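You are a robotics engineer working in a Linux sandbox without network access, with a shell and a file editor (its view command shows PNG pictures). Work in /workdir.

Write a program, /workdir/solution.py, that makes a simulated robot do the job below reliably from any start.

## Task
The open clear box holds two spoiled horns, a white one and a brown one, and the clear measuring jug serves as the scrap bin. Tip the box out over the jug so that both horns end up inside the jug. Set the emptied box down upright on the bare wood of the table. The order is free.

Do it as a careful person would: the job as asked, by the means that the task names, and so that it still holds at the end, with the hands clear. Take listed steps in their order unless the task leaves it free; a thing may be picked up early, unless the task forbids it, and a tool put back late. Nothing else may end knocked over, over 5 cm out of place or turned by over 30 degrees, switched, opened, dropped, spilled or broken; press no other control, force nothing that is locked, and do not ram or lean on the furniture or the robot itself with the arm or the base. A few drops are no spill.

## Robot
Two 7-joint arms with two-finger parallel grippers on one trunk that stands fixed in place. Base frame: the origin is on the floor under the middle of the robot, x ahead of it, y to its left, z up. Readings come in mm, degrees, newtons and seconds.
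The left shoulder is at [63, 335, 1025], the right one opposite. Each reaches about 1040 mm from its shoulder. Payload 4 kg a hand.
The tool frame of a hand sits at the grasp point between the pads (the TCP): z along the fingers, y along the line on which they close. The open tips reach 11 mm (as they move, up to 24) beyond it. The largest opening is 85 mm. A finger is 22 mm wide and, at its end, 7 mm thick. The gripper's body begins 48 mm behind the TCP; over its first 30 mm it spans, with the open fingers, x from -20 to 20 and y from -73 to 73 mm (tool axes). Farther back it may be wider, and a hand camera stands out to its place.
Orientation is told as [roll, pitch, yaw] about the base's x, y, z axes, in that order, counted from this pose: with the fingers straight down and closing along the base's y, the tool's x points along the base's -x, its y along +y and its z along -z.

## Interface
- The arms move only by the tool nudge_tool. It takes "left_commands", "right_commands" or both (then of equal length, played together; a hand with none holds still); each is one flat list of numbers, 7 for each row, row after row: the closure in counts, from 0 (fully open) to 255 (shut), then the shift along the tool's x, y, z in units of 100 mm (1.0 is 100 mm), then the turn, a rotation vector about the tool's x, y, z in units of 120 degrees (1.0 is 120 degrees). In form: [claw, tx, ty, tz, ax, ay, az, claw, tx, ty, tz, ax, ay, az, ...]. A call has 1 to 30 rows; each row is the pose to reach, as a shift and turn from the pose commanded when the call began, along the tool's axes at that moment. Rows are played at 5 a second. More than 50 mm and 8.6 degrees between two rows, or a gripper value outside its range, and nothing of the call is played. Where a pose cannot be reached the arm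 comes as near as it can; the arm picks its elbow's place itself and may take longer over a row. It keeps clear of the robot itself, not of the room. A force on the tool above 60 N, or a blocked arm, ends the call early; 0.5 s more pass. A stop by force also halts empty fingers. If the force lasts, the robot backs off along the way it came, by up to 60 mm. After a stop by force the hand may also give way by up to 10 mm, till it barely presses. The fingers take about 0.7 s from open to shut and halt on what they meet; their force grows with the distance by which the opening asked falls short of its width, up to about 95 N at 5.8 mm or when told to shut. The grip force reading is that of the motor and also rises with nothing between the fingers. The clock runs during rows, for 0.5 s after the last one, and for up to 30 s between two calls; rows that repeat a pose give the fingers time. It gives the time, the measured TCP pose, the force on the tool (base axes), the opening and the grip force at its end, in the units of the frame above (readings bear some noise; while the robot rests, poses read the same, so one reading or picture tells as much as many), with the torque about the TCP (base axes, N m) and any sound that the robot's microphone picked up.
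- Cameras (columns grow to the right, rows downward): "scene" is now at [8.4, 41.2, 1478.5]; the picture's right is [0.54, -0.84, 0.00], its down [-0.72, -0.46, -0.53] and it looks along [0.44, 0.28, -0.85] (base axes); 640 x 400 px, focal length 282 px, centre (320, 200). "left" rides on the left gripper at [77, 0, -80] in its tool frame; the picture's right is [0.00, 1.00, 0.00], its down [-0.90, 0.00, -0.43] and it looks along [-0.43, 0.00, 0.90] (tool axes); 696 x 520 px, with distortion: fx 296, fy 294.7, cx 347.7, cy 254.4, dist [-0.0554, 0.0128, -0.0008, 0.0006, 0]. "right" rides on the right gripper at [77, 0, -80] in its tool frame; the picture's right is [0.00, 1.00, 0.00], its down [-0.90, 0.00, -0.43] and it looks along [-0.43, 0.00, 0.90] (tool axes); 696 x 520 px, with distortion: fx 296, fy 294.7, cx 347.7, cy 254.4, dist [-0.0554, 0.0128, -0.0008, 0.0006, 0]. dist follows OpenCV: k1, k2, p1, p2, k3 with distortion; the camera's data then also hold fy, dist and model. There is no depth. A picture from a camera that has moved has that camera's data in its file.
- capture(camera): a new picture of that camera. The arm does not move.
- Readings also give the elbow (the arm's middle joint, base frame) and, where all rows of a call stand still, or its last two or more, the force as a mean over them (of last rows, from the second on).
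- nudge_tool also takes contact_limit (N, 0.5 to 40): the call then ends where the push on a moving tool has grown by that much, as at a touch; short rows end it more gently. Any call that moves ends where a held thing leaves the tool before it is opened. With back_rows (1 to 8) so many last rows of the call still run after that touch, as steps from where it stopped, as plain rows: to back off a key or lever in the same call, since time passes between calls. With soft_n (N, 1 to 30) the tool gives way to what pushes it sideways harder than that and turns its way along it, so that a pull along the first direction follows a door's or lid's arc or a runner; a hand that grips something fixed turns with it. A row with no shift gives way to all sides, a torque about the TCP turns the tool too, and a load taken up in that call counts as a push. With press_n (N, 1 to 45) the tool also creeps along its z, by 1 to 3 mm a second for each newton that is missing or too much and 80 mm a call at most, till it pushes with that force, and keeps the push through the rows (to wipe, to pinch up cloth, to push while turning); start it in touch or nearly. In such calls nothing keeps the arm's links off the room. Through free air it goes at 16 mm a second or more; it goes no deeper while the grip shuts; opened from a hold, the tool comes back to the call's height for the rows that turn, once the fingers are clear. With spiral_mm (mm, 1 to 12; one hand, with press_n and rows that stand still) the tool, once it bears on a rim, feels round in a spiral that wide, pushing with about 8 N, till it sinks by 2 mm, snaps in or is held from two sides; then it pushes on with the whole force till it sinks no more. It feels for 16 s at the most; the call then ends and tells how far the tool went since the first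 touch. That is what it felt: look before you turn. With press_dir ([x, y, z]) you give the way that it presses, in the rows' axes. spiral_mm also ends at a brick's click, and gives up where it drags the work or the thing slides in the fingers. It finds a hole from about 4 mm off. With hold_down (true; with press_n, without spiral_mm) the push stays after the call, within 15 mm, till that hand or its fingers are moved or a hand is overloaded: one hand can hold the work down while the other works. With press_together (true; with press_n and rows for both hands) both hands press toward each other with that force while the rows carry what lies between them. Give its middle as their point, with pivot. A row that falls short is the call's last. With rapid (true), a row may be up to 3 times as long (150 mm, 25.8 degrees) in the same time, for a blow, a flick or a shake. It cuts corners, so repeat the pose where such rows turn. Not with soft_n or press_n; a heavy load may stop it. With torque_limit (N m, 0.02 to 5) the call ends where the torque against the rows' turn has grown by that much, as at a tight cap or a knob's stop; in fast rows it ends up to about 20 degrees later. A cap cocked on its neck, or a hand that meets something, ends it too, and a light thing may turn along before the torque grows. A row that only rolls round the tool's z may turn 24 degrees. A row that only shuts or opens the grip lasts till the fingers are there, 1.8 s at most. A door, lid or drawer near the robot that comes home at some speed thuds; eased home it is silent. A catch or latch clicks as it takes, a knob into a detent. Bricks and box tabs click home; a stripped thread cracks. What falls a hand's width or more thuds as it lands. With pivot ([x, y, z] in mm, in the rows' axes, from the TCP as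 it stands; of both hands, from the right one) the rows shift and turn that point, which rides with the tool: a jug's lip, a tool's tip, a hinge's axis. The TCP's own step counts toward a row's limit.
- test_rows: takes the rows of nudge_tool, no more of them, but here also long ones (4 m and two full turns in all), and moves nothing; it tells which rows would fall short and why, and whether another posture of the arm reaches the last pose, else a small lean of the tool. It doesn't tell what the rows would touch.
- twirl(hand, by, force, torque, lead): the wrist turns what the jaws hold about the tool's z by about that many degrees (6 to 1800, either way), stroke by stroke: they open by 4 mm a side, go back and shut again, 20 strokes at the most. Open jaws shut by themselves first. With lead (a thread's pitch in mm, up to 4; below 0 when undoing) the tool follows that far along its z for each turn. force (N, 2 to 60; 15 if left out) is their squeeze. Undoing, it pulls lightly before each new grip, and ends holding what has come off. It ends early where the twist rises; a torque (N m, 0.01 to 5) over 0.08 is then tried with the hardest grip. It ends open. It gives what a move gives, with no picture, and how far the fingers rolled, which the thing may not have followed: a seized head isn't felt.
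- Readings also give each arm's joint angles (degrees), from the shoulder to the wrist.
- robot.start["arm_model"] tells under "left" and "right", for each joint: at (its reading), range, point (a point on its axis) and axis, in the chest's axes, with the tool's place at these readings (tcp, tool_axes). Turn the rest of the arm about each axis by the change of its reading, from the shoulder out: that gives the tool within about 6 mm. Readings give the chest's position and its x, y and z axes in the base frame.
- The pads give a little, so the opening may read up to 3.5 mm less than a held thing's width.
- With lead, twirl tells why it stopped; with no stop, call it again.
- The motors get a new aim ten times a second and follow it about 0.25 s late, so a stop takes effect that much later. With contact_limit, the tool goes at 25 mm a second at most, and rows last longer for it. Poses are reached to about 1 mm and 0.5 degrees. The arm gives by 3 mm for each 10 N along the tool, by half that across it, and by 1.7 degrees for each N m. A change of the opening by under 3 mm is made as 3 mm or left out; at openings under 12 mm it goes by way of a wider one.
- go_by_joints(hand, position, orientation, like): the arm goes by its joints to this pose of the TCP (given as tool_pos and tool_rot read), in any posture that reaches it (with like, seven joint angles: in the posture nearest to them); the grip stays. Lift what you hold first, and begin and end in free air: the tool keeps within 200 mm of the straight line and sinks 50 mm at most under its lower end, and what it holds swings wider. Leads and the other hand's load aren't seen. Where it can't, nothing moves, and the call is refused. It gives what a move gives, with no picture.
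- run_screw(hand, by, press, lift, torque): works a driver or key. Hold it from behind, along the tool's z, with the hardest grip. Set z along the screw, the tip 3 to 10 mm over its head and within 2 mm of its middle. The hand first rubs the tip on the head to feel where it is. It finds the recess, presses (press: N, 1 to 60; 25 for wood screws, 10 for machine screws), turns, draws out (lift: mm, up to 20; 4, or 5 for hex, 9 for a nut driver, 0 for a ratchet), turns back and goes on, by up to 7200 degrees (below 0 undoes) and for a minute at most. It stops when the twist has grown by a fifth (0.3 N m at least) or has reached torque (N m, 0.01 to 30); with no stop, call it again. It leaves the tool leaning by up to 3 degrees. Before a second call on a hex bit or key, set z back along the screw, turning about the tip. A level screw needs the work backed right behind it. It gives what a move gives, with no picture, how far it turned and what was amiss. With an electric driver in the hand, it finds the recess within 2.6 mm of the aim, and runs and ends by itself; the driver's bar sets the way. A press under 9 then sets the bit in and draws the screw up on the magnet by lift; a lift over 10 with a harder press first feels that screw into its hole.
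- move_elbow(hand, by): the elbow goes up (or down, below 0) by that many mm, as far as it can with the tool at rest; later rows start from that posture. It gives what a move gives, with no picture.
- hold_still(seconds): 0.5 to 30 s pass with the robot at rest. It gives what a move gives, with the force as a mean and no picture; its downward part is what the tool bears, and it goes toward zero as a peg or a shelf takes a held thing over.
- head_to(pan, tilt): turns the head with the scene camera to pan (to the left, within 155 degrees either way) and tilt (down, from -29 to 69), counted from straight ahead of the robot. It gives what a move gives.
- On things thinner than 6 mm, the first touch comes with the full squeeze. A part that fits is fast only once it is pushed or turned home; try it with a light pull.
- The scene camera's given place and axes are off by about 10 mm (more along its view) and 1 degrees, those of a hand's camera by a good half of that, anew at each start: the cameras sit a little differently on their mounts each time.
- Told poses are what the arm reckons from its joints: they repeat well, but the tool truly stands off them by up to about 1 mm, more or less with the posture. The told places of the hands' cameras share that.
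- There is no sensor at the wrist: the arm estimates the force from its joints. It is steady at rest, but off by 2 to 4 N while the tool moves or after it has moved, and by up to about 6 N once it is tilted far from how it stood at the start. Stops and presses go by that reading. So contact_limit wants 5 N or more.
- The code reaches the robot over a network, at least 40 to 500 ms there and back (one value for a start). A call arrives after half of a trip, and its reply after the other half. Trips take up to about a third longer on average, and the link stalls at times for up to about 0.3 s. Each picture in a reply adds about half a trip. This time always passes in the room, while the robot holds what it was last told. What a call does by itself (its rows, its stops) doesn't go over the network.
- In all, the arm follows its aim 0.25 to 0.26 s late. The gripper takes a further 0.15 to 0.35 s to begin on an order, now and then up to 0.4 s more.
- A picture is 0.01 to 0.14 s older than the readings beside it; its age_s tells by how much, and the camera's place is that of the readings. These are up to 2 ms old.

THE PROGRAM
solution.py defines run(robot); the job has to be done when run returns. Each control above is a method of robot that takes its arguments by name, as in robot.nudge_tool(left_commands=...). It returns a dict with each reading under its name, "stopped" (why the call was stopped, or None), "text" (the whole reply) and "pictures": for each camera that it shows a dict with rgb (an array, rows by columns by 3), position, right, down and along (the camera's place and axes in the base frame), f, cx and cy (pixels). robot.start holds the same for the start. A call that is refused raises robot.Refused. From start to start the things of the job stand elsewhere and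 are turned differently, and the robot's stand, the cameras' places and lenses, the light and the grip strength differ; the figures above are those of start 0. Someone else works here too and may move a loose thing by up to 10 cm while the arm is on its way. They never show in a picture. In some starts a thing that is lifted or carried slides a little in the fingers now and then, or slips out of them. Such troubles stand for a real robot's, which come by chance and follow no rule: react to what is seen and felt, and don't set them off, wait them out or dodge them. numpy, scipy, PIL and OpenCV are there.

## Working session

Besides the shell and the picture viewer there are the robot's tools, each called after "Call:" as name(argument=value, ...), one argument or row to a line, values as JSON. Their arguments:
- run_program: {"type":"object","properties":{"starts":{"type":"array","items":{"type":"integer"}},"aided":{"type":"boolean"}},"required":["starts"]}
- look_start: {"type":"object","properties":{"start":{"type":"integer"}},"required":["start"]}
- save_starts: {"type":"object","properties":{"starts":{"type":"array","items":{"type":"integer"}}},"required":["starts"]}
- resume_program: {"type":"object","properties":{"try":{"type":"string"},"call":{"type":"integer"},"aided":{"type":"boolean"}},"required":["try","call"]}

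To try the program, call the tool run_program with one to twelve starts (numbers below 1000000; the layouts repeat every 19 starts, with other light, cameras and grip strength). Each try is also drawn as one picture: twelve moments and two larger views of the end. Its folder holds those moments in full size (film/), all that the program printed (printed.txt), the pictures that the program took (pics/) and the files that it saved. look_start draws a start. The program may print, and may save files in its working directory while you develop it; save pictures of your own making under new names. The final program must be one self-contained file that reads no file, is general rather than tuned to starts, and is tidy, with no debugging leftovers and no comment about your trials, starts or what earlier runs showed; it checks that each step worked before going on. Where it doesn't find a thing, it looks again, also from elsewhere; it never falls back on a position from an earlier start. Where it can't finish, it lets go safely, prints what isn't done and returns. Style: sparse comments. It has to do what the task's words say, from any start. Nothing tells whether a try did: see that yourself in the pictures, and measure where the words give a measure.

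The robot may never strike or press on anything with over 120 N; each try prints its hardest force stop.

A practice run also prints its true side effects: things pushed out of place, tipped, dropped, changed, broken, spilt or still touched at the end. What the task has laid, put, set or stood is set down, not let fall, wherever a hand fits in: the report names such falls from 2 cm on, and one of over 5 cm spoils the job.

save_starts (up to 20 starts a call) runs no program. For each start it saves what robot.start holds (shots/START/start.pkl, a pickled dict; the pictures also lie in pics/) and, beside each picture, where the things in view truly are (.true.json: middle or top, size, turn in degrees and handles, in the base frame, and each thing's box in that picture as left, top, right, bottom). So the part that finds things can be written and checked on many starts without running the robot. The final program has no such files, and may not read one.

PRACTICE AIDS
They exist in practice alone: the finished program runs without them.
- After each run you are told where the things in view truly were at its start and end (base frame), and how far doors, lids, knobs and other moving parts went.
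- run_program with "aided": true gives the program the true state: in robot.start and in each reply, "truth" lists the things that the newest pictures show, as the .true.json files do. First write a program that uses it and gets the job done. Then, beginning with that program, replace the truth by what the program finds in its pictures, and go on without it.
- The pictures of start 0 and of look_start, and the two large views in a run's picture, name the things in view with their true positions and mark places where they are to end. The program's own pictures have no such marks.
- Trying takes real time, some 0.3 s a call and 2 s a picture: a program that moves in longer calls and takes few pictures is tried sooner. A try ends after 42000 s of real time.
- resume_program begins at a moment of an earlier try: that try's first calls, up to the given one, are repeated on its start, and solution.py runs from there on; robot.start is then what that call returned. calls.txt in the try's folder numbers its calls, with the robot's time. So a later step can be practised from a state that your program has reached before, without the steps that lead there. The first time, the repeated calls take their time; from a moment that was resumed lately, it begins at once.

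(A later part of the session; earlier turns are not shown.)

View /tmp/m_scene0.png

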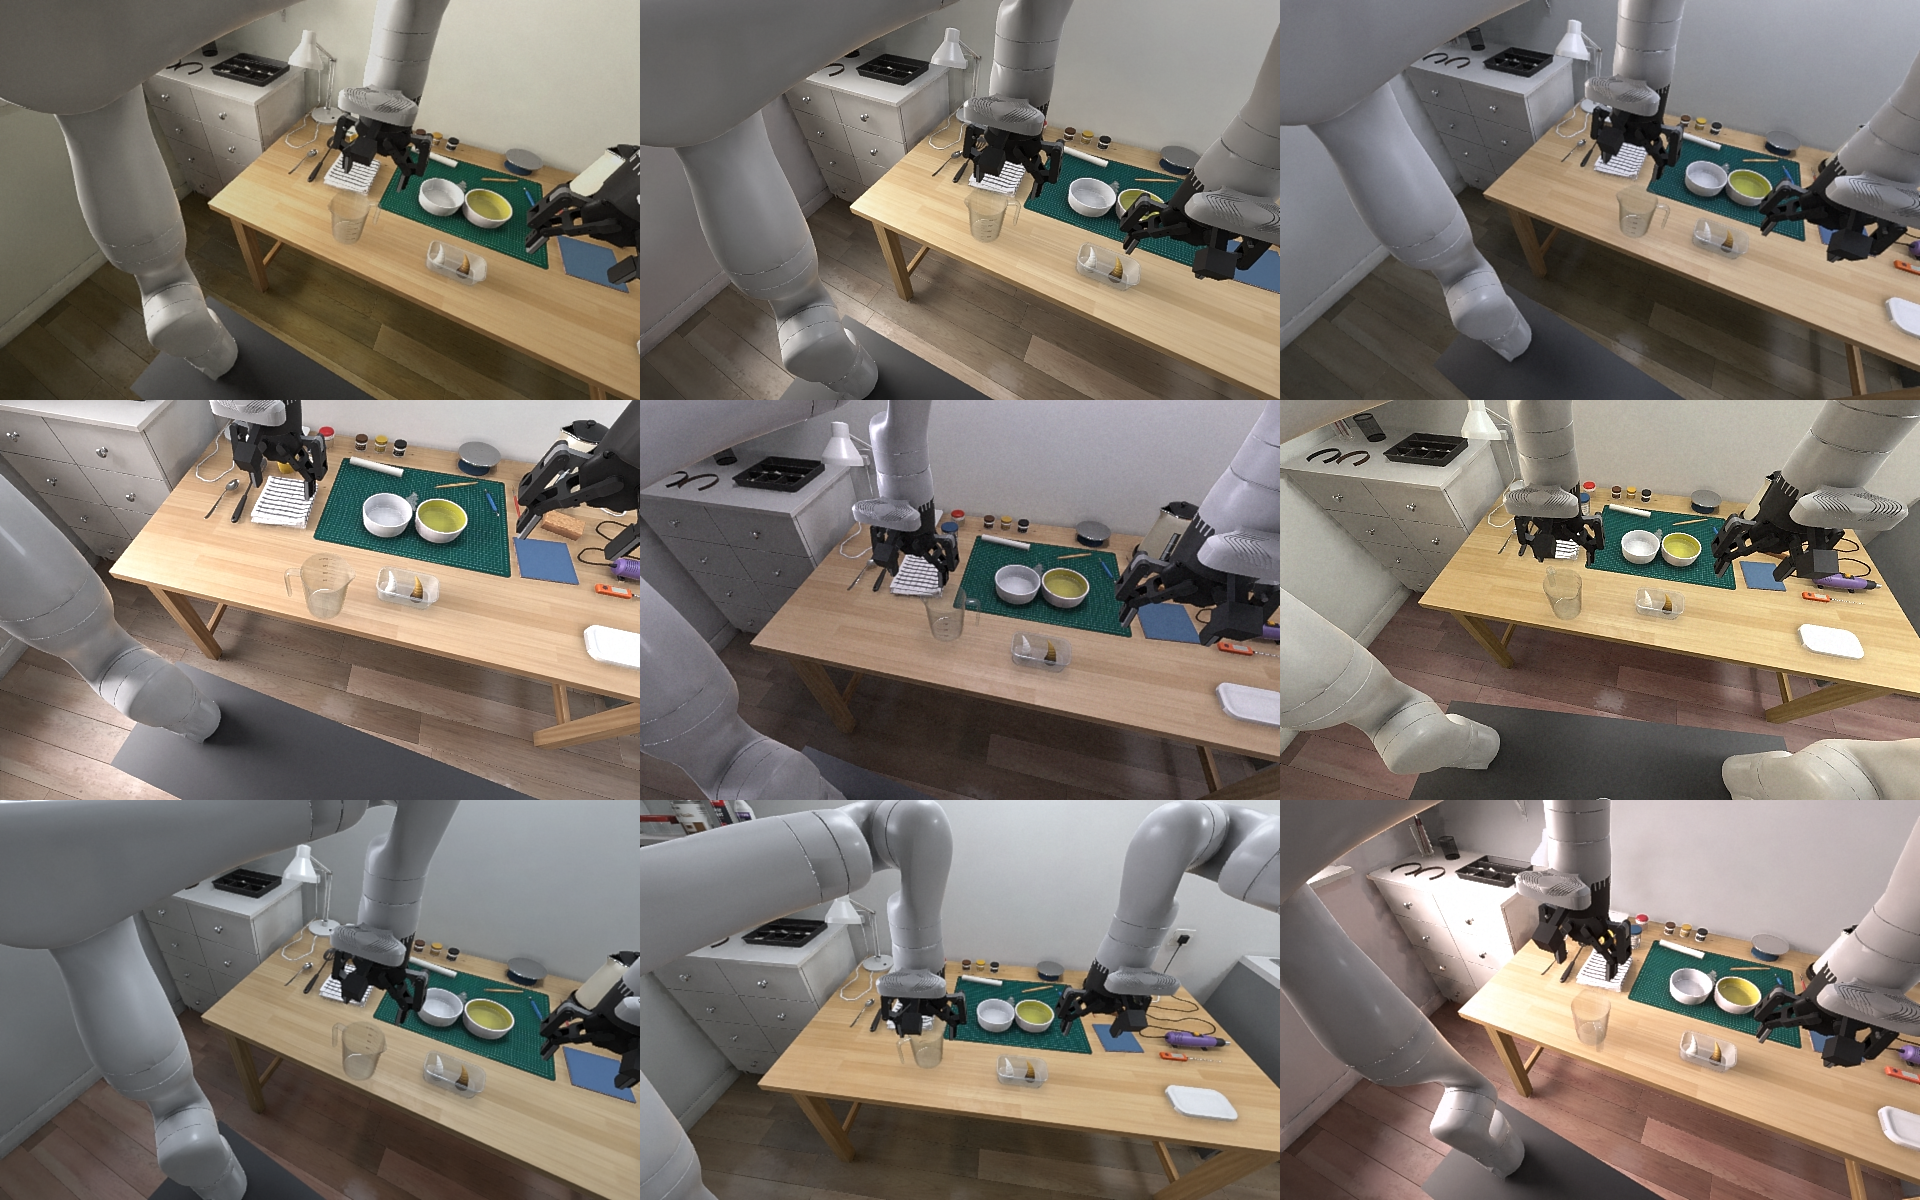

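View /tmp/m_right0.png

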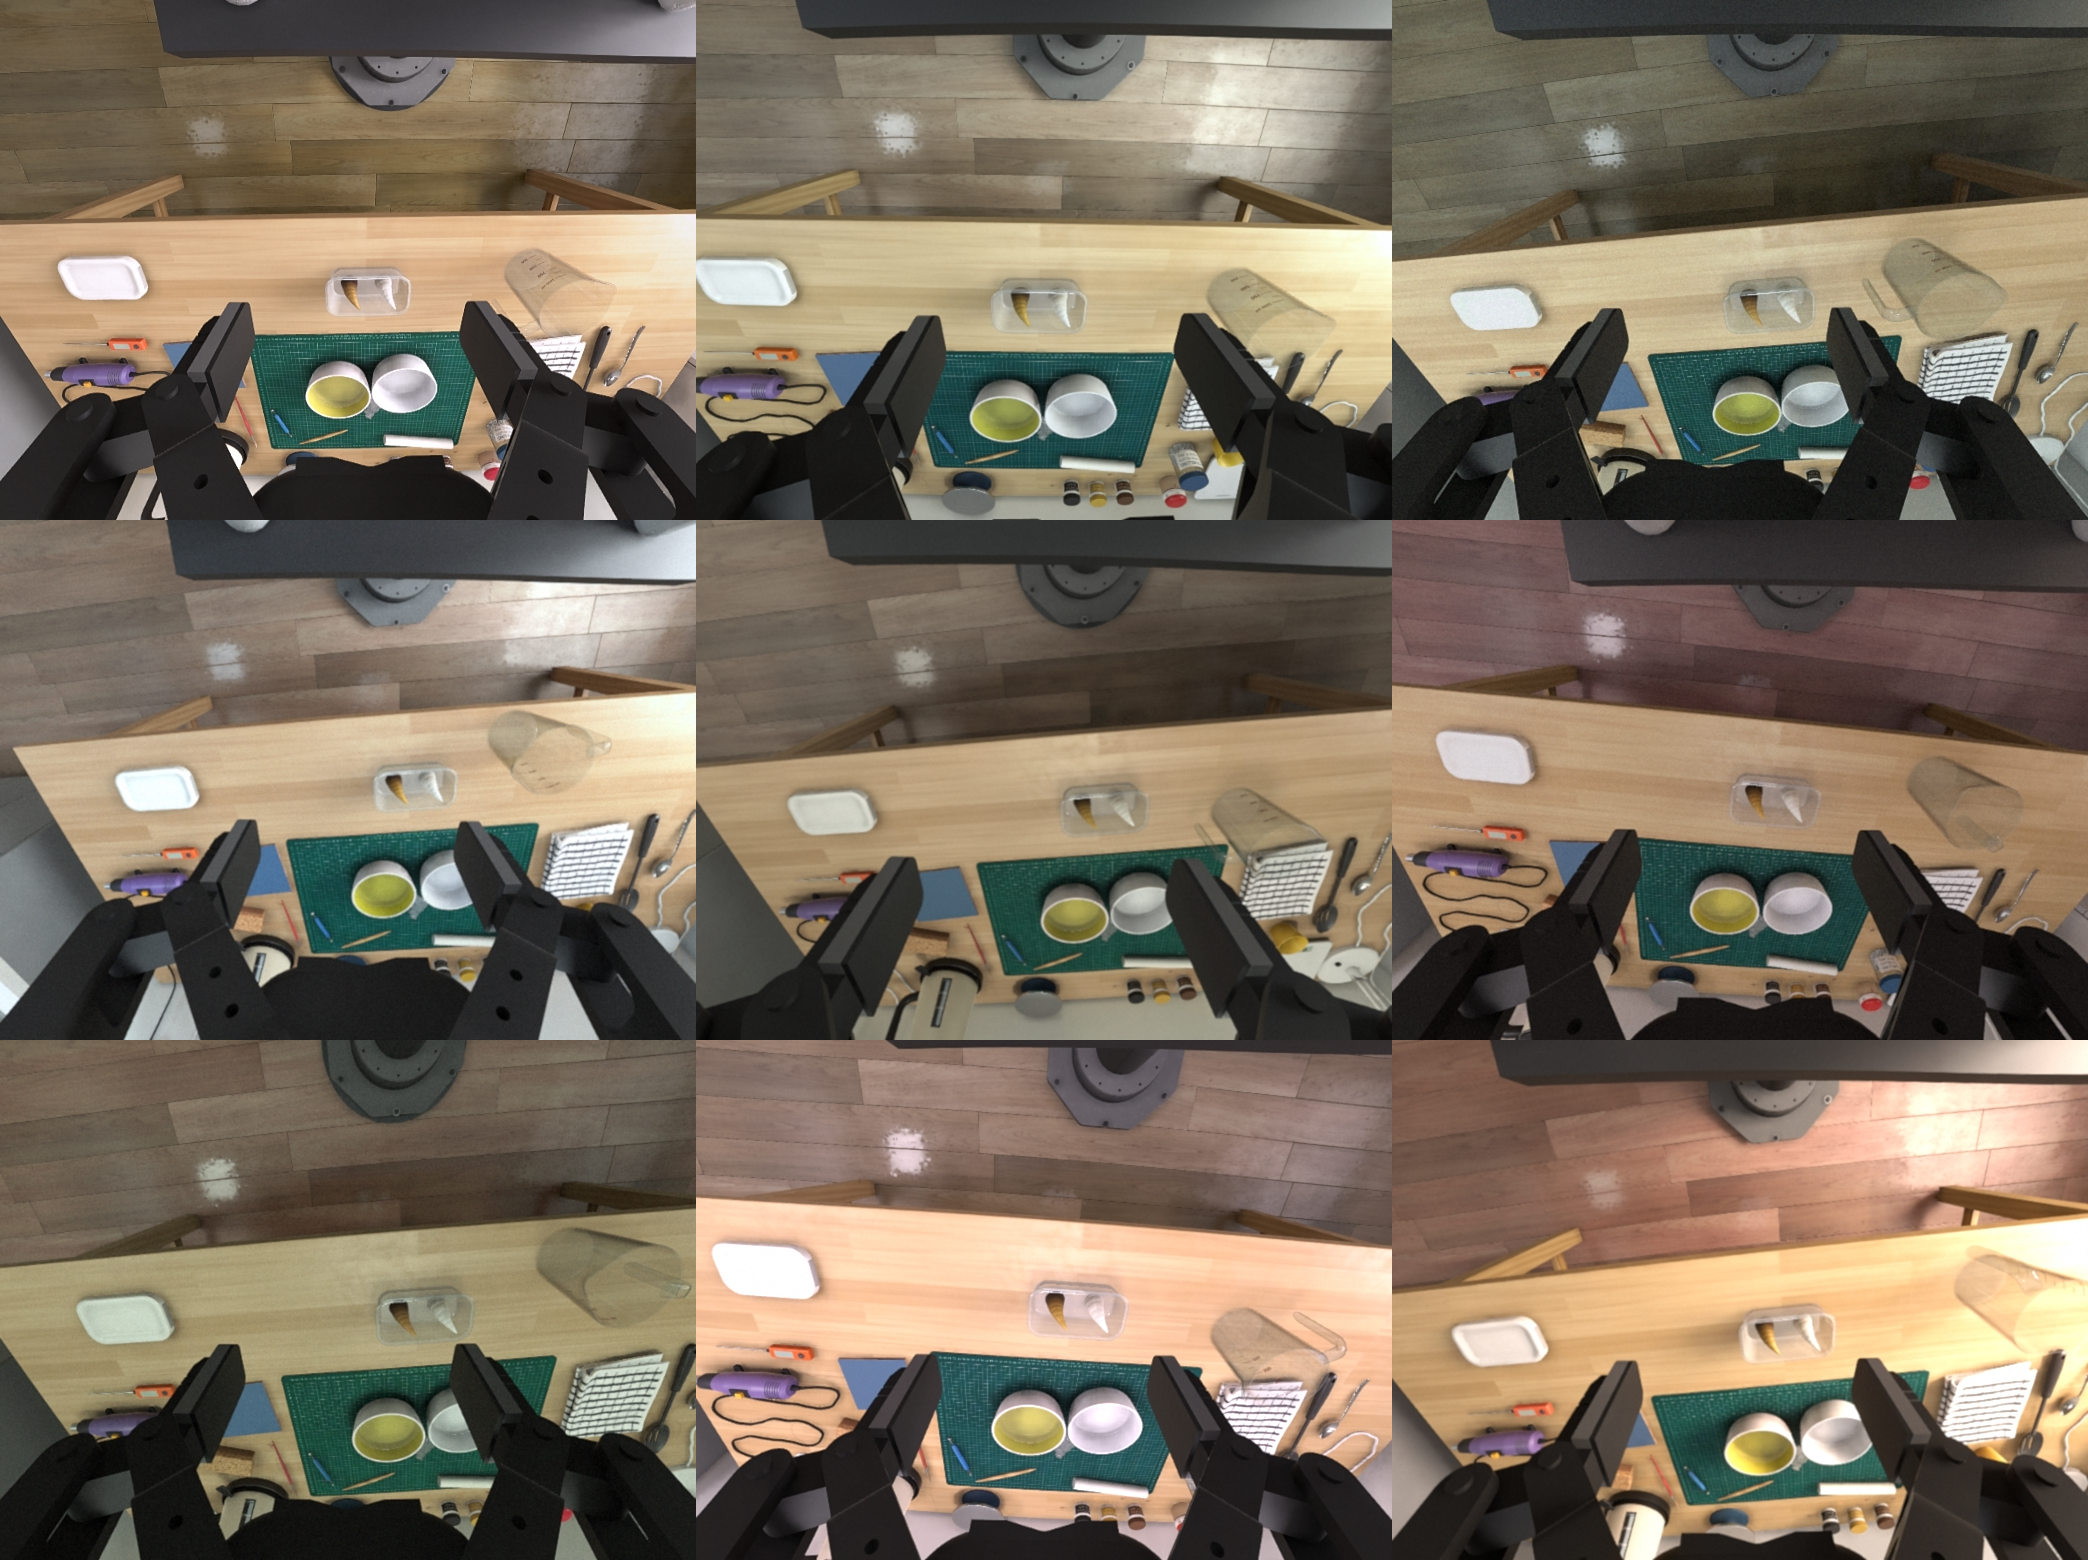

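```bash
cd /workdir; python3 - <<'E'
from PIL import Image
import json
def crop(s,c,name,pad=25,size=(480,400)):
    im=Image.open(f'/workdir/shots/{s}/pics/000_{c}.png')
    for t in json.load(open(f'shots/{s}/pics/000_{c}.true.json'))['things']:
        if t['name']==name:
            l,tp,r,b=t['box']; cx,cy=(l+r)/2,(tp+b)/2
            w=max(r-l+2*pad,(b-tp+2*pad)*size[0]/size[1]); h=w*size[1]/size[0]
            return im.crop((int(cx-w/2),int(cy-h/2),int(cx+w/2),int(cy+h/2))).resize(size,Image.BICUBIC)
    return Image.new('RGB',size)
M=Image.new('RGB',(480*4,400*3))
for i,s in enumerate([1,8,10,14]):
    M.paste(crop(s,'right','food box',10),(480*i,0))
    M.paste(crop(s,'scene','food box',10),(480*i,400))
    M.paste(crop(s,'left','measuring jug',10),(480*i,800))
M.save('/tmp/a.png')
E
```

```text
(no output)
```

View /tmp/a.png

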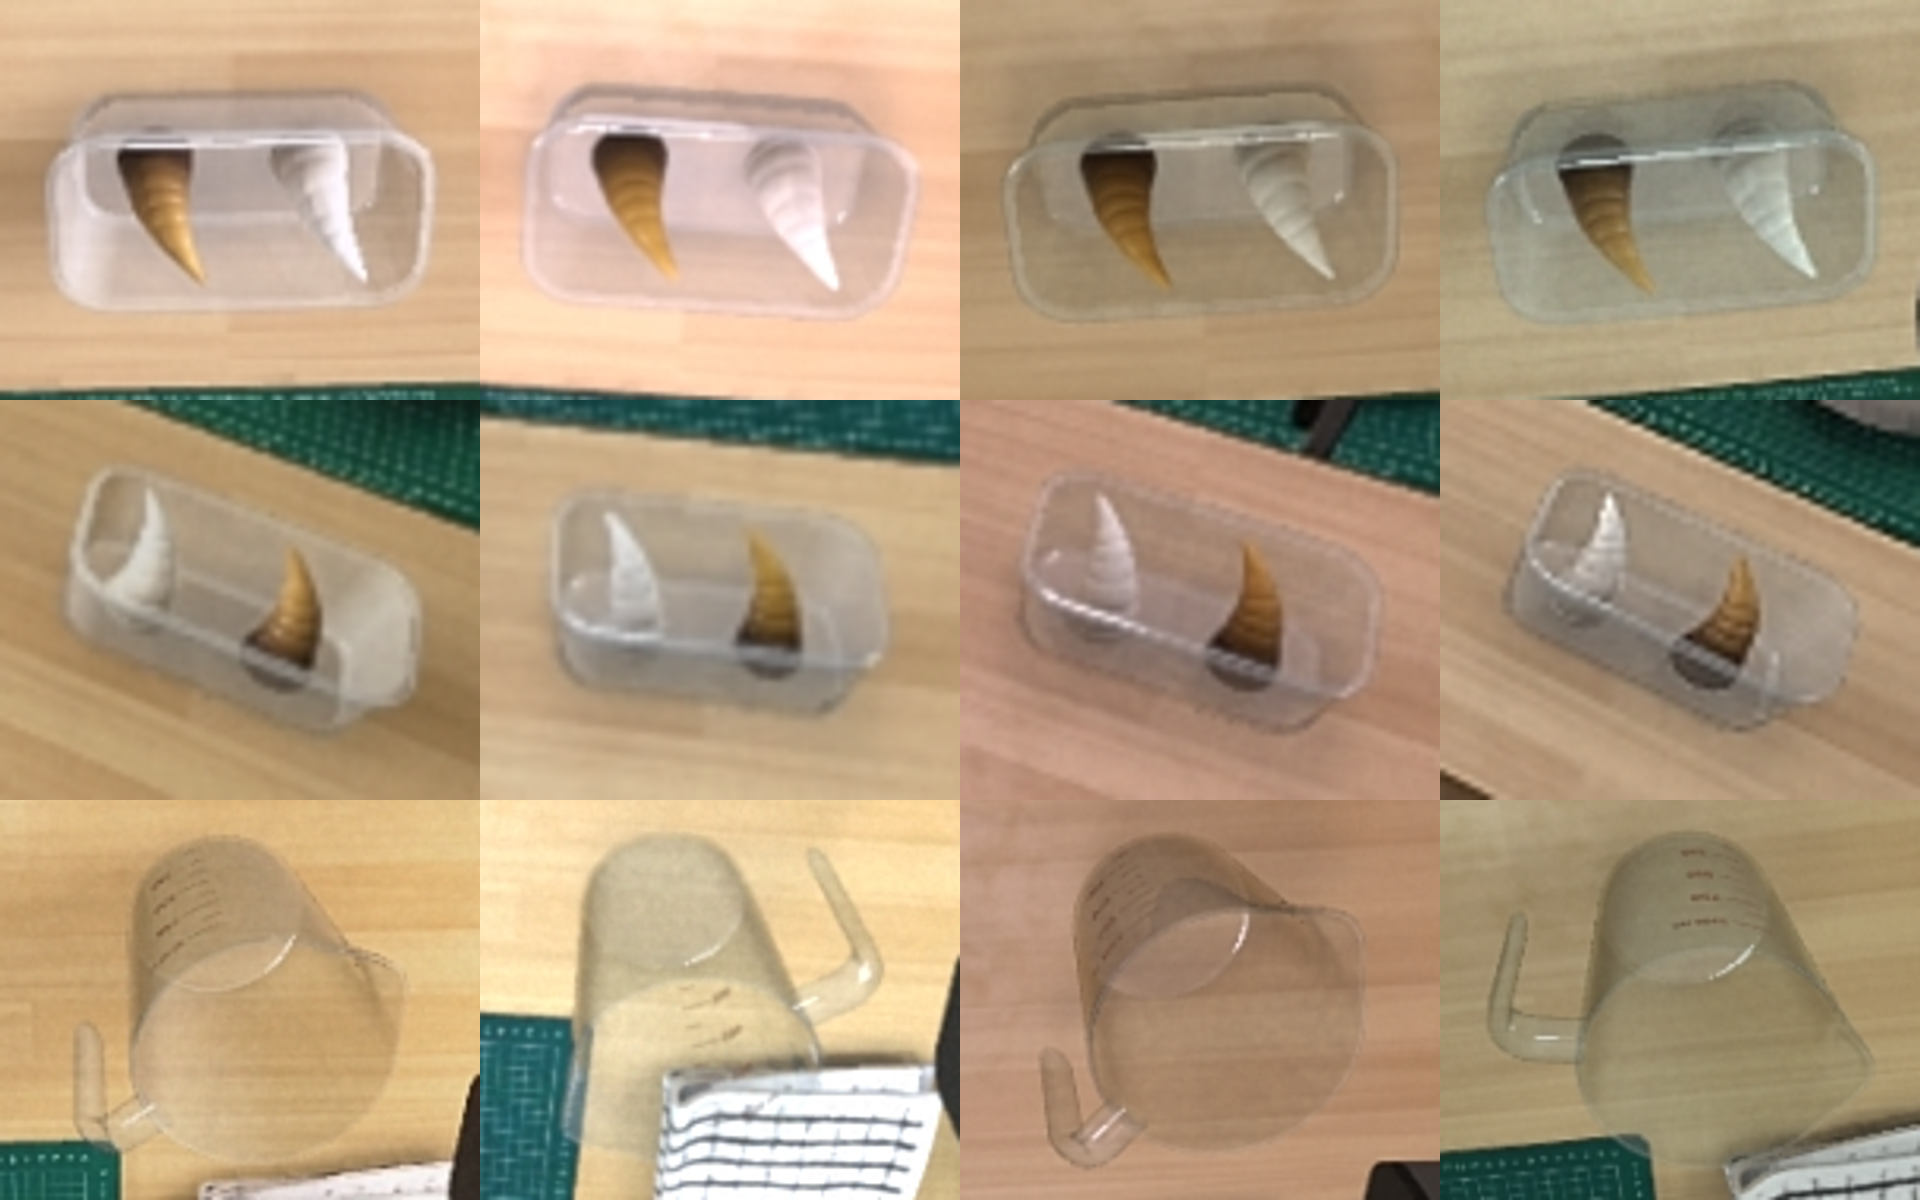

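```bash
mkdir -p /workdir/dev; cd /workdir; cat > dev/kin.py <<'E'
import numpy as np,pickle,json
from scipy.spatial.transform import Rotation as Rot
from scipy.optimize import least_squares
R0=np.diag([-1.,1,-1])
def rot(ax,deg): return Rot.from_rotvec(np.radians(deg)*np.asarray(ax,float)).as_matrix()
def truth(s):
    T={}
    for c in('scene','left','right'):
        for t in json.load(open(f'/workdir/shots/{s}/pics/000_{c}.true.json'))['things']: T[t['name']]=t
    return T
def start(s): return pickle.load(open(f'/workdir/shots/{s}/start.pkl','rb'))
class Arm:
    def __init__(s,st,h):
        m=st['arm_model'][h]; s.q0=np.array(m['at']); s.lim=np.array(m['range']); c=np.array(st['chest position'])
        s.P=np.array(m['point'])+c; s.A=np.array(m['axis']); s.A/=np.linalg.norm(s.A,axis=1)[:,None]; s.tcp=np.array(m['tcp'])+c; s.R=np.array(m['tool_axes']).T
    def fk(s,q):
        Rs=Rot.from_rotvec(s.A*np.radians(q-s.q0)[:,None]).as_matrix()
        R=np.eye(3);t=np.zeros(3);P=[];A=[]
        for i in range(7):
            P.append(R@s.P[i]+t);A.append(R@s.A[i])
            t=t+R@(s.P[i]-Rs[i]@s.P[i]);R=R@Rs[i]
        return R@s.tcp+t,R@s.R,np.array(P),np.array(A)
    def track(s,q,p,R,it=8):
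        mid=s.lim.mean(1);half=(s.lim[:,1]-s.lim[:,0])/2
        for k in range(it):
            pp,RR,P,A=s.fk(q)
            e=np.r_[(p-pp)/300,Rot.from_matrix(R@RR.T).as_rotvec()]
            J=np.vstack([np.cross(A,pp-P).T/300,A.T])
            Ji=J.T@np.linalg.inv(J@J.T+1e-3*np.eye(6))
            g=-((q-mid)/half)**5*0.15 if k<it-3 else np.zeros(7)
            q=np.clip(q+np.degrees(np.clip(Ji@e+(np.eye(7)-Ji@J)@g,-.3,.3)),s.lim[:,0],s.lim[:,1])
        pp,RR,P,A=s.fk(q)
        return q,np.linalg.norm(p-pp)+5*np.degrees(Rot.from_matrix(R@RR.T).magnitude()),P
def interp(a,b,step=40,ang=10):
    rv=Rot.from_matrix(b[1]@a[1].T).as_rotvec()
    n=int(max(1,np.ceil(np.linalg.norm(b[0]-a[0])/step),np.ceil(np.degrees(np.linalg.norm(rv))/ang)))
    return [(a[0]+(b[0]-a[0])*k/n,Rot.from_rotvec(rv*k/n).as_matrix()@a[1]) for k in range(1,n+1)]
E
cat > dev/study.py <<'E'
import sys; sys.path.insert(0,'/workdir/dev')
from kin import *
Z=np.array([0,0,1.])
def hold(lip,az,th,side,lean=0):
    Rb=rot(Z,az)@rot([0,1,0],th)   # box frame: x towards the lip
    Rt=rot([0,1,0],-7)@rot([1,0,0],lean)@rot(Z,90*side)@R0
    return lip+Rb@np.array([-157,0,-15.]),Rb@Rt
for s in [0,4,8,11,15,18,9]:
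    T=truth(s);st=start(s);j=T['measuring jug'];b=T['food box']
    ja=np.radians(j['yaw']);jc=np.array(j['centre'])-15*np.array([np.cos(ja),np.sin(ja),0]);jc[2]=j['foot_top_z'][1]
    print('start',s,jc.round(),b['centre'])
    for h in('left','right'):
        arm=Arm(st,h);line=''
        for az in range(0,360,20):
            d=rot(Z,az)[:,0];best=None
            for side in (1,-1):
                p,R=hold(jc-20*d+Z*70,az,10,side)
                cur=(arm.tcp,arm.R);q=arm.q0.copy()
                lim=arm.lim.copy();arm.lim[6]=[-999,999]
                for w in interp(cur,(p,R),80,30): q,e,P=arm.track(q,*w,it=6)
                m=99;E=e;ez=9999
                for th in range(10,131,10):
                    q,e,P=arm.track(q,*hold(jc-20*d+Z*(10+max(0,61*np.cos(np.radians(th)))),az,th,side));E=max(E,e)
                    m=min(m,np.min(np.minimum(q-arm.lim[:,0],arm.lim[:,1]-q)[:6]));ez=min(ez,P[3,2])
                break
            line+=f' {az}:{m:.0f}/{ez:.0f}' if E<5 else ''
        print('  ',h,line)
E
time python3 dev/study.py
```

```text
start 0 [530. 144. 905.] [589.0, -52.0, 790.0]
   left  60:4/1018 80:15/1098 100:15/880 200:17/1107 220:31/1108 240:21/1064 260:5/997
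   right 
start 4 [439. 160. 910.] [538.0, -35.0, 795.0]
   left  60:9/1073 80:14/1138 100:10/843 200:8/1158 220:19/1160 240:14/1116 260:5/1050
   right  140:3/959 320:12/968
start 8 [619. 137. 908.] [557.0, -179.0, 793.0]
   left  80:14/1052 240:20/1045
   right 
start 11 [602. 144. 898.] [637.0, -95.0, 783.0]
   left  80:14/1053 100:12/859 220:21/1090 240:21/1044
   right 
start 15 [550.  46. 913.] [578.0, -158.0, 798.0]
   left  60:8/1031 80:18/1113 220:26/1088 240:12/1018
   right  140:10/905 300:10/1041
start 18 [518. 414. 896.] [600.0, -9.0, 782.0]
   left  280:1/880 300:6/911
   right 
start 9 [478. 314. 911.] [560.0, -41.0, 796.0]
   left  80:4/1079 100:14/1133 120:18/1163 140:3/1136 220:0/772 240:19/896 260:29/966 280:16/972
   right 
real	0m5.915s
user	0m5.938s
sys	0m0.084s
```

```bash
cd /workdir; cat > dev/study2.py <<'E'
import sys; sys.path.insert(0,'/workdir/dev')
from kin import *
Z=np.array([0,0,1.])
def hold(lip,az,th,lean):
    Rb=rot(Z,az)@rot([0,1,0],th)   # box frame: x towards the lip
    Rt=rot([0,1,0],-7)@rot([1,0,0],-lean)@rot(Z,90)@R0
    return lip+Rb@np.array([-157,4,-3.]),Rb@Rt
for s in [0,4,8,11,15,18,9]:
    T=truth(s);st=start(s);j=T['measuring jug'];b=T['food box']
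    ja=np.radians(j['yaw']);jc=np.array(j['centre'])-15*np.array([np.cos(ja),np.sin(ja),0]);jc[2]=j['foot_top_z'][1]
    print('start',s,jc.round(),b['centre'])
    for lean in (20,35):
        arm=Arm(st,'left');line=''
        ba=b['yaw']+180;lip=np.array(b['centre'])+rot(Z,ba)[:,0]*81+Z*30
        g=hold(lip,ba,0,lean)
        cur=(arm.tcp,arm.R);q=arm.q0.copy()
        mid=(arm.tcp+[80,0,0],rot(Z,90)@arm.R)
        for w in interp(cur,mid)+interp(mid,g): q,e,P=arm.track(q,*w,it=6)
        qg=q.copy();line+=f'grasp e={e:.0f} q={q.round()} elb={P[3].round()} |'
        for az in range(40,160,20):
            d=rot(Z,az)[:,0];q=qg.copy()
            for w in interp(g,hold(jc-20*d+Z*70,az,10,lean),80,30): q,e,P=arm.track(q,*w,it=6)
            m=99;E=e;ez=9999
            for th in range(10,131,10):
                q,e,P=arm.track(q,*hold(jc-20*d+Z*(10+max(0,61*np.cos(np.radians(th)))),az,th,lean));E=max(E,e)
                m=min(m,np.min(np.minimum(q-arm.lim[:,0],arm.lim[:,1]-q)));ez=min(ez,P[3,2])
            line+=f' {az}:{m:.0f}/{ez:.0f}' if E<5 else ''
        print('  ',lean,line)
E
time python3 dev/study2.py
```

```text
start 0 [530. 144. 905.] [589.0, -52.0, 790.0]
   20 grasp e=0 q=[ 59.  61.  25.  54.  -3.  59. -48.] elb=[ 255.   15. 1223.] | 40:5/1019 60:17/1100 80:22/1150 100:15/1146
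   35 grasp e=0 q=[ 70.  60.  33.  70.   6.  40. -60.] elb=[ 190.  -13. 1231.] | 40:22/1076 60:27/1152 80:20/1157 100:3/957
start 4 [439. 160. 910.] [538.0, -35.0, 795.0]
   20 grasp e=0 q=[ 62.  56.  22.  66.   3.  54. -56.] elb=[ 229.   25. 1261.] | 40:5/1087 60:10/1149 80:12/1176 100:0/1143
   35 grasp e=0 q=[ 74.  56.  31.  78.  14.  39. -70.] elb=[ 164.   -4. 1259.] | 40:10/1022 60:17/949 80:3/812
start 8 [619. 137. 908.] [557.0, -179.0, 793.0]
   20 grasp e=0 q=[ 62.  75.  25.  20.  -5.  79. -51.] elb=[ 258.  -27. 1128.] | 60:16/1048 80:27/1117 100:31/1125 120:6/819
   35 grasp e=0 q=[ 74.  69.  34.  47.   2.  55. -59.] elb=[ 176.  -46. 1174.] | 40:17/1015 60:33/1099 80:37/1102
start 11 [602. 144. 898.] [637.0, -95.0, 783.0]
   20 grasp e=0 q=[ 52.  76.  25.  19.  -4.  78. -50.] elb=[ 316.   10. 1122.] | 60:16/1048 80:27/1111 100:28/1108 120:4/810
   35 grasp e=0 q=[ 64.  69.  33.  47.   3.  53. -59.] elb=[ 239.  -22. 1169.] | 40:19/1011 60:35/1088 80:33/1068 100:0/783 140:2/1108
start 15 [550.  46. 913.] [578.0, -158.0, 798.0]
   20 grasp e=0 q=[ 62.  72.  29.  28.  -9.  73. -45.] elb=[ 254.  -20. 1154.] | 40:9/1027 60:21/1111 80:25/1154 100:16/1132 120:2/1023
   35 grasp e=0 q=[ 74.  67.  38.  53.  -3.  49. -52.] elb=[ 174.  -42. 1187.] | 40:26/1092 60:32/1156 80:22/1128 100:5/1086
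start 18 [518. 414. 896.] [600.0, -9.0, 782.0]
   20 grasp e=0 q=[-117. -100.  -45.   58. -112.  104.  -18.] elb=[240. -42. 945.] |
   35 grasp e=0 q=[-119. -115.  -18.   73. -128.  108.  -23.] elb=[241.  -4. 843.] |
start 9 [478. 314. 911.] [560.0, -41.0, 796.0]
   20 grasp e=0 q=[ 70.  64.  50.  60. -27.  61. -38.] elb=[ 195.  -25. 1205.] | 60:1/1084 80:5/1150 100:7/1181 120:2/1155
   35 grasp e=0 q=[ 81.  65.  54.  73. -20.  43. -47.] elb=[ 128.  -47. 1200.] | 40:0/1083 60:9/935 80:17/1069
real	0m2.293s
user	0m2.473s
sys	0m0.024s
```

```bash
cd /workdir; cat > dev/base.py <<'E'
import numpy as np, pickle, cv2
from scipy.spatial.transform import Rotation
X,Y,Z=np.eye(3)
DOWN=np.diag([-1.,1,-1])
def rot(ax,deg): return Rotation.from_rotvec(np.radians(deg)*np.asarray(ax,float)).as_matrix()
class Bot:
    def __init__(s,robot):
        s.r=robot; s.last=robot.start; s.claw={'left':0,'right':0}; s.log=[]; s.truth={}
        s.note(robot.start,'start')
    def note(s,rep,tag=''):
        s.last=rep
        for t in rep.get('truth') or []: s.truth[t['name']]=t
        if rep.get('pictures'): s.log.append((tag,{k:v for k,v in rep.items() if k!='text'}))
        if rep.get('stopped'): print('STOPPED',tag,rep['stopped'])
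        return rep
    def pose(s,h):
        return np.array(s.last[h+'_tool_pos'],float), Rotation.from_euler('xyz',s.last[h+'_tool_rot'],degrees=True).as_matrix()@DOWN
    def split(s,h,path,step,turn):
        out=[];a=s.pose(h)
        for b in path:
            rv=Rotation.from_matrix(b[1]@a[1].T).as_rotvec()
            n=int(max(1,np.ceil(np.linalg.norm(b[0]-a[0])/step),np.ceil(np.degrees(np.linalg.norm(rv))/turn)))
            out+=[(a[0]+(b[0]-a[0])*k/n,Rotation.from_rotvec(rv*k/n).as_matrix()@a[1]) for k in range(1,n+1)]
            a=b
        return out
    def rows(s,h,poses):
        p,R=s.pose(h);o=[]
        for q,Q in poses: o+=[s.claw[h],*(R.T@(q-p)/100),*(np.degrees(Rotation.from_matrix(R.T@Q).as_rotvec())/120)]
        return [float(v) for v in o]
    def move(s,step=40,turn=7.5,tag='',opts={},**paths):
        P={h:s.split(h,p,step,turn) for h,p in paths.items()}
        n=max(len(p) for p in P.values())
        P={h:p+[p[-1]]*(n-len(p)) for h,p in P.items()}
        for i in range(0,n,20):
            rep=s.note(s.r.nudge_tool(**{h+'_commands':s.rows(h,p[i:i+20]) for h,p in P.items()},**opts),tag)
            if rep['stopped']: break
        for h in P:
            p,R=s.pose(h)
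            print(tag,h,'t',rep['time'],'err',np.round(p-P[h][-1][0],1),round(np.degrees(Rotation.from_matrix(R.T@P[h][-1][1]).magnitude()),1),'q',rep[h+'_joint angles'],'el',rep[h+'_elbow'],'F',rep[h+'_wrist_force'],'M',rep[h+'_moment'],'w',rep[h+'_grip_width'],rep[h+'_grasp_force'],list(rep.get('pictures') or []),[k for k in rep if 'sound' in k])
        return rep
    def grip(s,h,c,tag='grip'):
        s.claw[h]=c
        return s.move(tag=tag,**{h:[s.pose(h)]})
    def cap(s,c,tag=''): return s.note(s.r.capture(camera=c),tag)
    def dump(s): pickle.dump(s.log,open('log.pkl','wb'))
E
cat > dev/exp1.py <<'E'
def hold(lip,az,th,lean=30,depth=3):
    Rb=rot(Z,az)@rot(Y,th)
    Rt=rot(Y,-6)@rot(X,-lean)@rot(Z,90)@DOWN
    return lip+Rb@np.array([-158,4,-depth]),Rb@Rt
def run(robot):
    b=Bot(robot)
    try: job(b,robot)
    finally: b.dump()
def job(b,robot):
    box=b.truth['food box'];jug=b.truth['measuring jug']
    bc=np.array(box['centre']);bc[2]=box['foot_top_z'][1]
    ja=np.radians(jug['yaw']);jc=np.array(jug['centre'])-15*np.array([np.cos(ja),np.sin(ja),0]);jc[2]=jug['foot_top_z'][1]
    rep=b.move(right=[(np.array([480,-520,1150.]),DOWN)],left=[(np.array([560,150,1150.]),DOWN)],tag='aside')
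    print(rep['text']); print(rep.keys())
    b.cap('left','a')
    b.move(left=[(np.array([560,150,1150.]),rot(Z,90)@DOWN),(np.array([560,100,1120.]),rot(Y,-30)@rot(Z,180)@DOWN)],tag='flip')
    b.cap('left','b')
    az=box['yaw']+180;lip=bc+rot(Z,az)[:,0]*81
    p,R=hold(lip,az,0)
    b.claw['left']=0
    b.move(left=[(p+Z*200,R)],tag='over');b.cap('left','over')
    b.move(left=[(p-R[:,2]*90,R)],tag='pre');b.cap('left','pre')
    b.note(robot.head_to(pan=0,tilt=50),'head')
    b.grip('left',150)
    b.move(left=[(p,R)],step=15,tag='in',opts=dict(contact_limit=8));b.cap('left','in')
    b.grip('left',255);b.cap('left','shut');b.cap('scene','shut')
    b.move(left=[(p+Z*30,R)],step=15,tag='lift');b.cap('left','lift')
    rep=b.note(robot.hold_still(seconds=1));print(rep['text'])
    d=rot(Z,70)[:,0]
    def pour(th): return hold(jc-20*d+Z*(12+max(0,61*np.cos(np.radians(th)))),70,th)
    b.move(left=[(p+Z*(pour(0)[0][2]-p[2]),R),pour(0)],step=30,tag='carry');b.cap('left','carry');b.cap('scene','carry')
    b.move(right=[(jc+[-30,-330,200],rot(X,35)@rot(Y,15)@DOWN)],tag='watch')
    for a,c in((0,45),(45,75),(75,100),(100,115),(115,130)):
        rep=b.move(left=[pour(t) for t in np.arange(a+2.5,c+1,2.5)],tag=f'tip{c}');b.cap('left',f'tip{c}');b.cap('right',f'tip{c}')
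        print([l for l in rep['text'].split('\n') if not l.startswith(('left','right','chest','head','time'))])
        print({k:(v['centre'],v.get('tilt')) for k,v in b.truth.items() if 'centre' in v})
    b.cap('scene','tipped')
    b.move(right=[(np.array([480,-520,1150.]),DOWN)],tag='aside')
    b.move(left=[pour(t) for t in np.arange(125,-1,-5)],tag='back')
    b.move(left=[(p+Z*(pour(0)[0][2]-p[2]),R),(p+Z*20,R)],step=30,tag='return');b.cap('left','return')
    b.move(left=[(p-Z*5,R)],step=4,tag='down',opts=dict(contact_limit=6))
    b.grip('left',150)
    b.move(left=[(p-R[:,2]*90,R),(p+Z*200,R)],tag='out');b.cap('left','out')
E
cat dev/base.py dev/exp1.py > solution.py
```

```text
(no output)
```

Call:
run_program(
  starts=[0],
  aided=true,
)

```text
start 0: the program crashed; ended at 4 s after 2 calls; force stops 0; side effects: none; picture: runs/002_start0/film.png
truly, at the start (base frame, mm): left horn middle [592.0, -17.0, 794.0], turned -88.0 degrees; measuring jug middle [519.0, 154.0, 832.0], turned 139.0 degrees; painted horn middle [594.0, -86.0, 795.0], turned -88.0 degrees; food box middle [589.0, -52.0, 790.0], turned -88.0 degrees; craft table top [885.0, -43.0, 760.0], turned -88.0 degrees
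truly, at the end (base frame, mm): left horn middle [592.0, -17.0, 794.0], turned -88.0 degrees; measuring jug middle [519.0, 154.0, 832.0], turned 139.0 degrees; painted horn middle [594.0, -86.0, 795.0], turned -88.0 degrees; food box middle [589.0, -52.0, 790.0], turned -88.0 degrees; craft table top [885.0, -43.0, 760.0], turned -88.0 degrees; lid middle [586.0, -603.0, 768.0], turned -88.0 degrees
 256.1, 1379.2] F [-0.8, -0.3, 0.9] M [-0.02, -0.16, 0.08] w 85.1 0.1 [] []
time: 3.4
left_tool_pos: [559.4, 150.8, 1149.9]
left_tool_rot: [0.0, 0.0, -0.1]
left_wrist_force: [-0.8, -0.3, 0.9]
left_moment: [-0.02, -0.16, 0.08]
left_grip_width: 85.1
left_grasp_force: 0.1
left_joint angles: [20.5, 32.6, 2.4, 42.7, -1.3, 104.8, 161.2]
left_elbow: [273.9, 256.1, 1379.2]
right_tool_pos: [480.8, -518.1, 1150.8]
right_tool_rot: [-0.1, 0.0, 0.0]
right_wrist_force: [-0.6, 0.1, 1.2]
right_moment: [0.11, -0.18, 0.06]
right_grip_width: 85.1
right_grasp_force: 0.1
right_joint angles: [-58.1, 37.3, -79.0, 60.0, 38.6, 107.3, 175.2]
right_elbow: [183.0, -548.0, 1362.9]
left joints allow a turn about the tool's z of: [20.0, -360.0]
right joints allow a turn about the tool's z of: [360.0, -10.0]
chest position: [0.1, 0.2, 1024.6]
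chest axes: [[1.0, 0.0, 0.0], [0.0, 1.0, 0.0], [0.0, 0.0, 1.0]]
head pan, tilt: [32.6, 58.3]
dict_keys(['stopped', 'text', 'time', 'left_tool_pos', 'left_tool_rot', 'left_wrist_force', 'left_moment', 'left_grip_width', 'left_grasp_force', 'left_joint angles', 'left_elbow', 'right_tool_pos', 'right_tool_rot', 'right_wrist_force', 'right_moment', 'right_grip_width', 'right_grasp_force', 'right_joint angles', 'right_elbow', "left joints allow a turn about the tool's z of", "right joints allow a turn about the tool's z of", 'chest position', 'chest axes', 'head pan, tilt', 'truth', 'pictures'])
Traceback (most recent call last):
  File "solution.py", line 52, in run
    try: job(b,robot)
         ~~~^^^^^^^^^
  File "solution.py", line 61, in job
    b.move(left=[(np.array([560,150,1150.]),rot(Z,90)@DOWN),(np.array([560,100,1120.]),rot(Y,-30)@rot(Z,180)@DOWN)],tag='flip')
    ~~~~~~^^^^^^^^^^^^^^^^^^^^^^^^^^^^^^^^^^^^^^^^^^^^^^^^^^^^^^^^^^^^^^^^^^^^^^^^^^^^^^^^^^^^^^^^^^^^^^^^^^^^^^^^^^^^^^^^^^^^^
  File "solution.py", line 31, in move
    P={h:s.split(h,p,step,turn) for h,p in paths.items()}
         ~~~~~~~^^^^^^^^^^^^^^^
  File "solution.py", line 19, in split
    out=[];a=s.pose(h)
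             ~~~~~~^^^
  File "solution.py", line 17, in pose
    return np.array(s.last[h+'_tool_pos'],float), Rotation.from_euler('xyz',s.last[h+'_tool_rot'],degrees=True).as_matrix()@DOWN
                    ~~~~~~^^^^^^^^^^^^^^^
KeyError: 'left_tool_pos'
```

```bash
cd /workdir; sed -i "s/        s.last=rep$/        s.last={**s.last,**rep}/; s/s.log.append((tag,{k:v for k,v in rep.items() if k!='text'}))/s.log.append((tag,{k:v for k,v in s.last.items() if k!='text'}))/" dev/base.py; cat dev/base.py dev/exp1.py > solution.py
```

```text
(no output)
```

Call:
run_program(
  starts=[0],
  aided=true,
)

```text
start 0: the program ran to its end; ended at 80 s after 48 calls; force stops 0; side effects: none; picture: runs/003_start0/film.png
truly, at the start (base frame, mm): left horn middle [592.0, -17.0, 794.0], turned -88.0 degrees; measuring jug middle [519.0, 154.0, 832.0], turned 139.0 degrees; painted horn middle [594.0, -86.0, 795.0], turned -88.0 degrees; food box middle [589.0, -52.0, 790.0], turned -88.0 degrees; craft table top [885.0, -43.0, 760.0], turned -88.0 degrees
truly, at the end (base frame, mm): left horn middle [536.0, 155.0, 776.0], turned 48.0 degrees; measuring jug middle [518.0, 153.0, 832.0], turned 139.0 degrees; painted horn middle [506.0, 132.0, 775.0], turned -130.0 degrees; food box middle [592.0, -55.0, 790.0], turned -94.0 degrees; craft table top [885.0, -43.0, 760.0], turned -88.0 degrees; green bowl middle [869.0, -109.0, 793.0], turned -88.0 degrees; white bowl middle [848.0, 44.0, 793.0], turned -88.0 degrees; lid middle [586.0, -603.0, 768.0], turned -88.0 degrees
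, 0), 'green bowl': ([869.0, -109.0, 793.0], 0), 'ceramic tile': ([836.0, -435.0, 763.0], 0), 'cutting mat': ([949.0, -36.0, 761.0], 0), 'plastic lump': ([974.0, -16.0, 768.0], None)}
tip115 left t 54.9 err [-0.4  0.1  0. ] 0.2 q [-22.8, 54.6, -5.0, 105.9, -86.3, 104.5, 59.5] el [374.0, 467.9, 1268.9] F [-4.0, -3.6, -2.2] M [-0.03, 0.13, 0.87] w 7.1 93.5 [] []
[]
{'left horn': ([536.0, 155.0, 776.0], 103), 'measuring jug': ([518.0, 153.0, 832.0], 0), 'painted horn': ([506.0, 132.0, 775.0], 103), 'food box': ([525.0, 131.0, 1003.0], 116), 'lid': ([586.0, -603.0, 768.0], 0), 'white bowl': ([848.0, 44.0, 793.0], 0), 'green bowl': ([869.0, -109.0, 793.0], 0), 'ceramic tile': ([836.0, -435.0, 763.0], 0), 'cutting mat': ([949.0, -36.0, 761.0], 0), 'plastic lump': ([974.0, -16.0, 768.0], None)}
tip130 left t 58.0 err [ 0.1 -0.3 -0.2] 0.2 q [-32.8, 68.3, -19.3, 101.4, -82.9, 102.8, 56.6] el [384.9, 546.2, 1181.9] F [-5.2, -2.5, -0.9] M [0.17, 0.35, 0.83] w 7.1 94.6 [] []
[]
{'left horn': ([536.0, 155.0, 776.0], 103), 'measuring jug': ([518.0, 153.0, 832.0], 0), 'painted horn': ([506.0, 132.0, 775.0], 103), 'food box': ([533.0, 151.0, 998.0], 130), 'lid': ([586.0, -603.0, 768.0], 0), 'white bowl': ([848.0, 44.0, 793.0], 0), 'green bowl': ([869.0, -109.0, 793.0], 0), 'ceramic tile': ([836.0, -435.0, 763.0], 0), 'cutting mat': ([949.0, -36.0, 761.0], 0), 'plastic lump': ([974.0, -16.0, 768.0], None), 'checked tea towel': ([849.0, 389.0, 771.0], None)}
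aside right t 62.9 err [-0.8  1.2 -0.8] 0.3 q [-58.7, 37.6, -79.7, 60.5, 38.8, 107.2, 174.7] el [182.0, -551.2, 1362.0] F [-0.4, 0.3, 0.7] M [-0.05, -0.1, 0.0] w 85.1 0.0 [] []
back left t 70.0 err [ 0.   0.1 -0.5] 0.3 q [62.8, 21.0, 14.0, 103.6, 26.3, 35.0, -48.0] el [135.1, 197.0, 1416.8] F [-0.3, 0.0, 1.6] M [0.03, 0.06, 0.11] w 6.9 93.4 [] []
return left t 73.1 err [-0.1 -0.  -0.3] 0.2 q [60.9, 56.1, 17.9, 65.4, 17.3, 47.3, -63.2] el [235.1, 25.8, 1258.0] F [0.2, 0.8, 1.4] M [-0.25, 0.15, 0.05] w 7.6 93.1 [] []
down left t 75.8 err [-0.6  0.1  1.4] 0.5 q [61.1, 58.2, 18.2, 65.7, 17.4, 45.6, -64.2] el [237.9, 18.9, 1245.0] F [-0.3, -2.5, 5.2] M [0.32, 0.15, 0.12] w 7.6 94.0 [] []
grip left t 77.3 err [-0.1  0.1 -1.5] 0.6 q [61.1, 58.3, 18.2, 65.7, 17.2, 45.6, -64.5] el [239.1, 19.0, 1244.0] F [0.0, 1.3, 1.0] M [-0.32, -0.01, -0.05] w 34.7 0.0 [] []
out left t 79.5 err [ 0.1  0.7 -0.7] 0.3 q [58.9, 46.6, 16.4, 49.8, 15.3, 70.1, -52.5] el [224.1, 70.1, 1313.1] F [-0.2, 0.3, 1.6] M [-0.16, -0.12, 0.07] w 34.7 0.1 [] []
```

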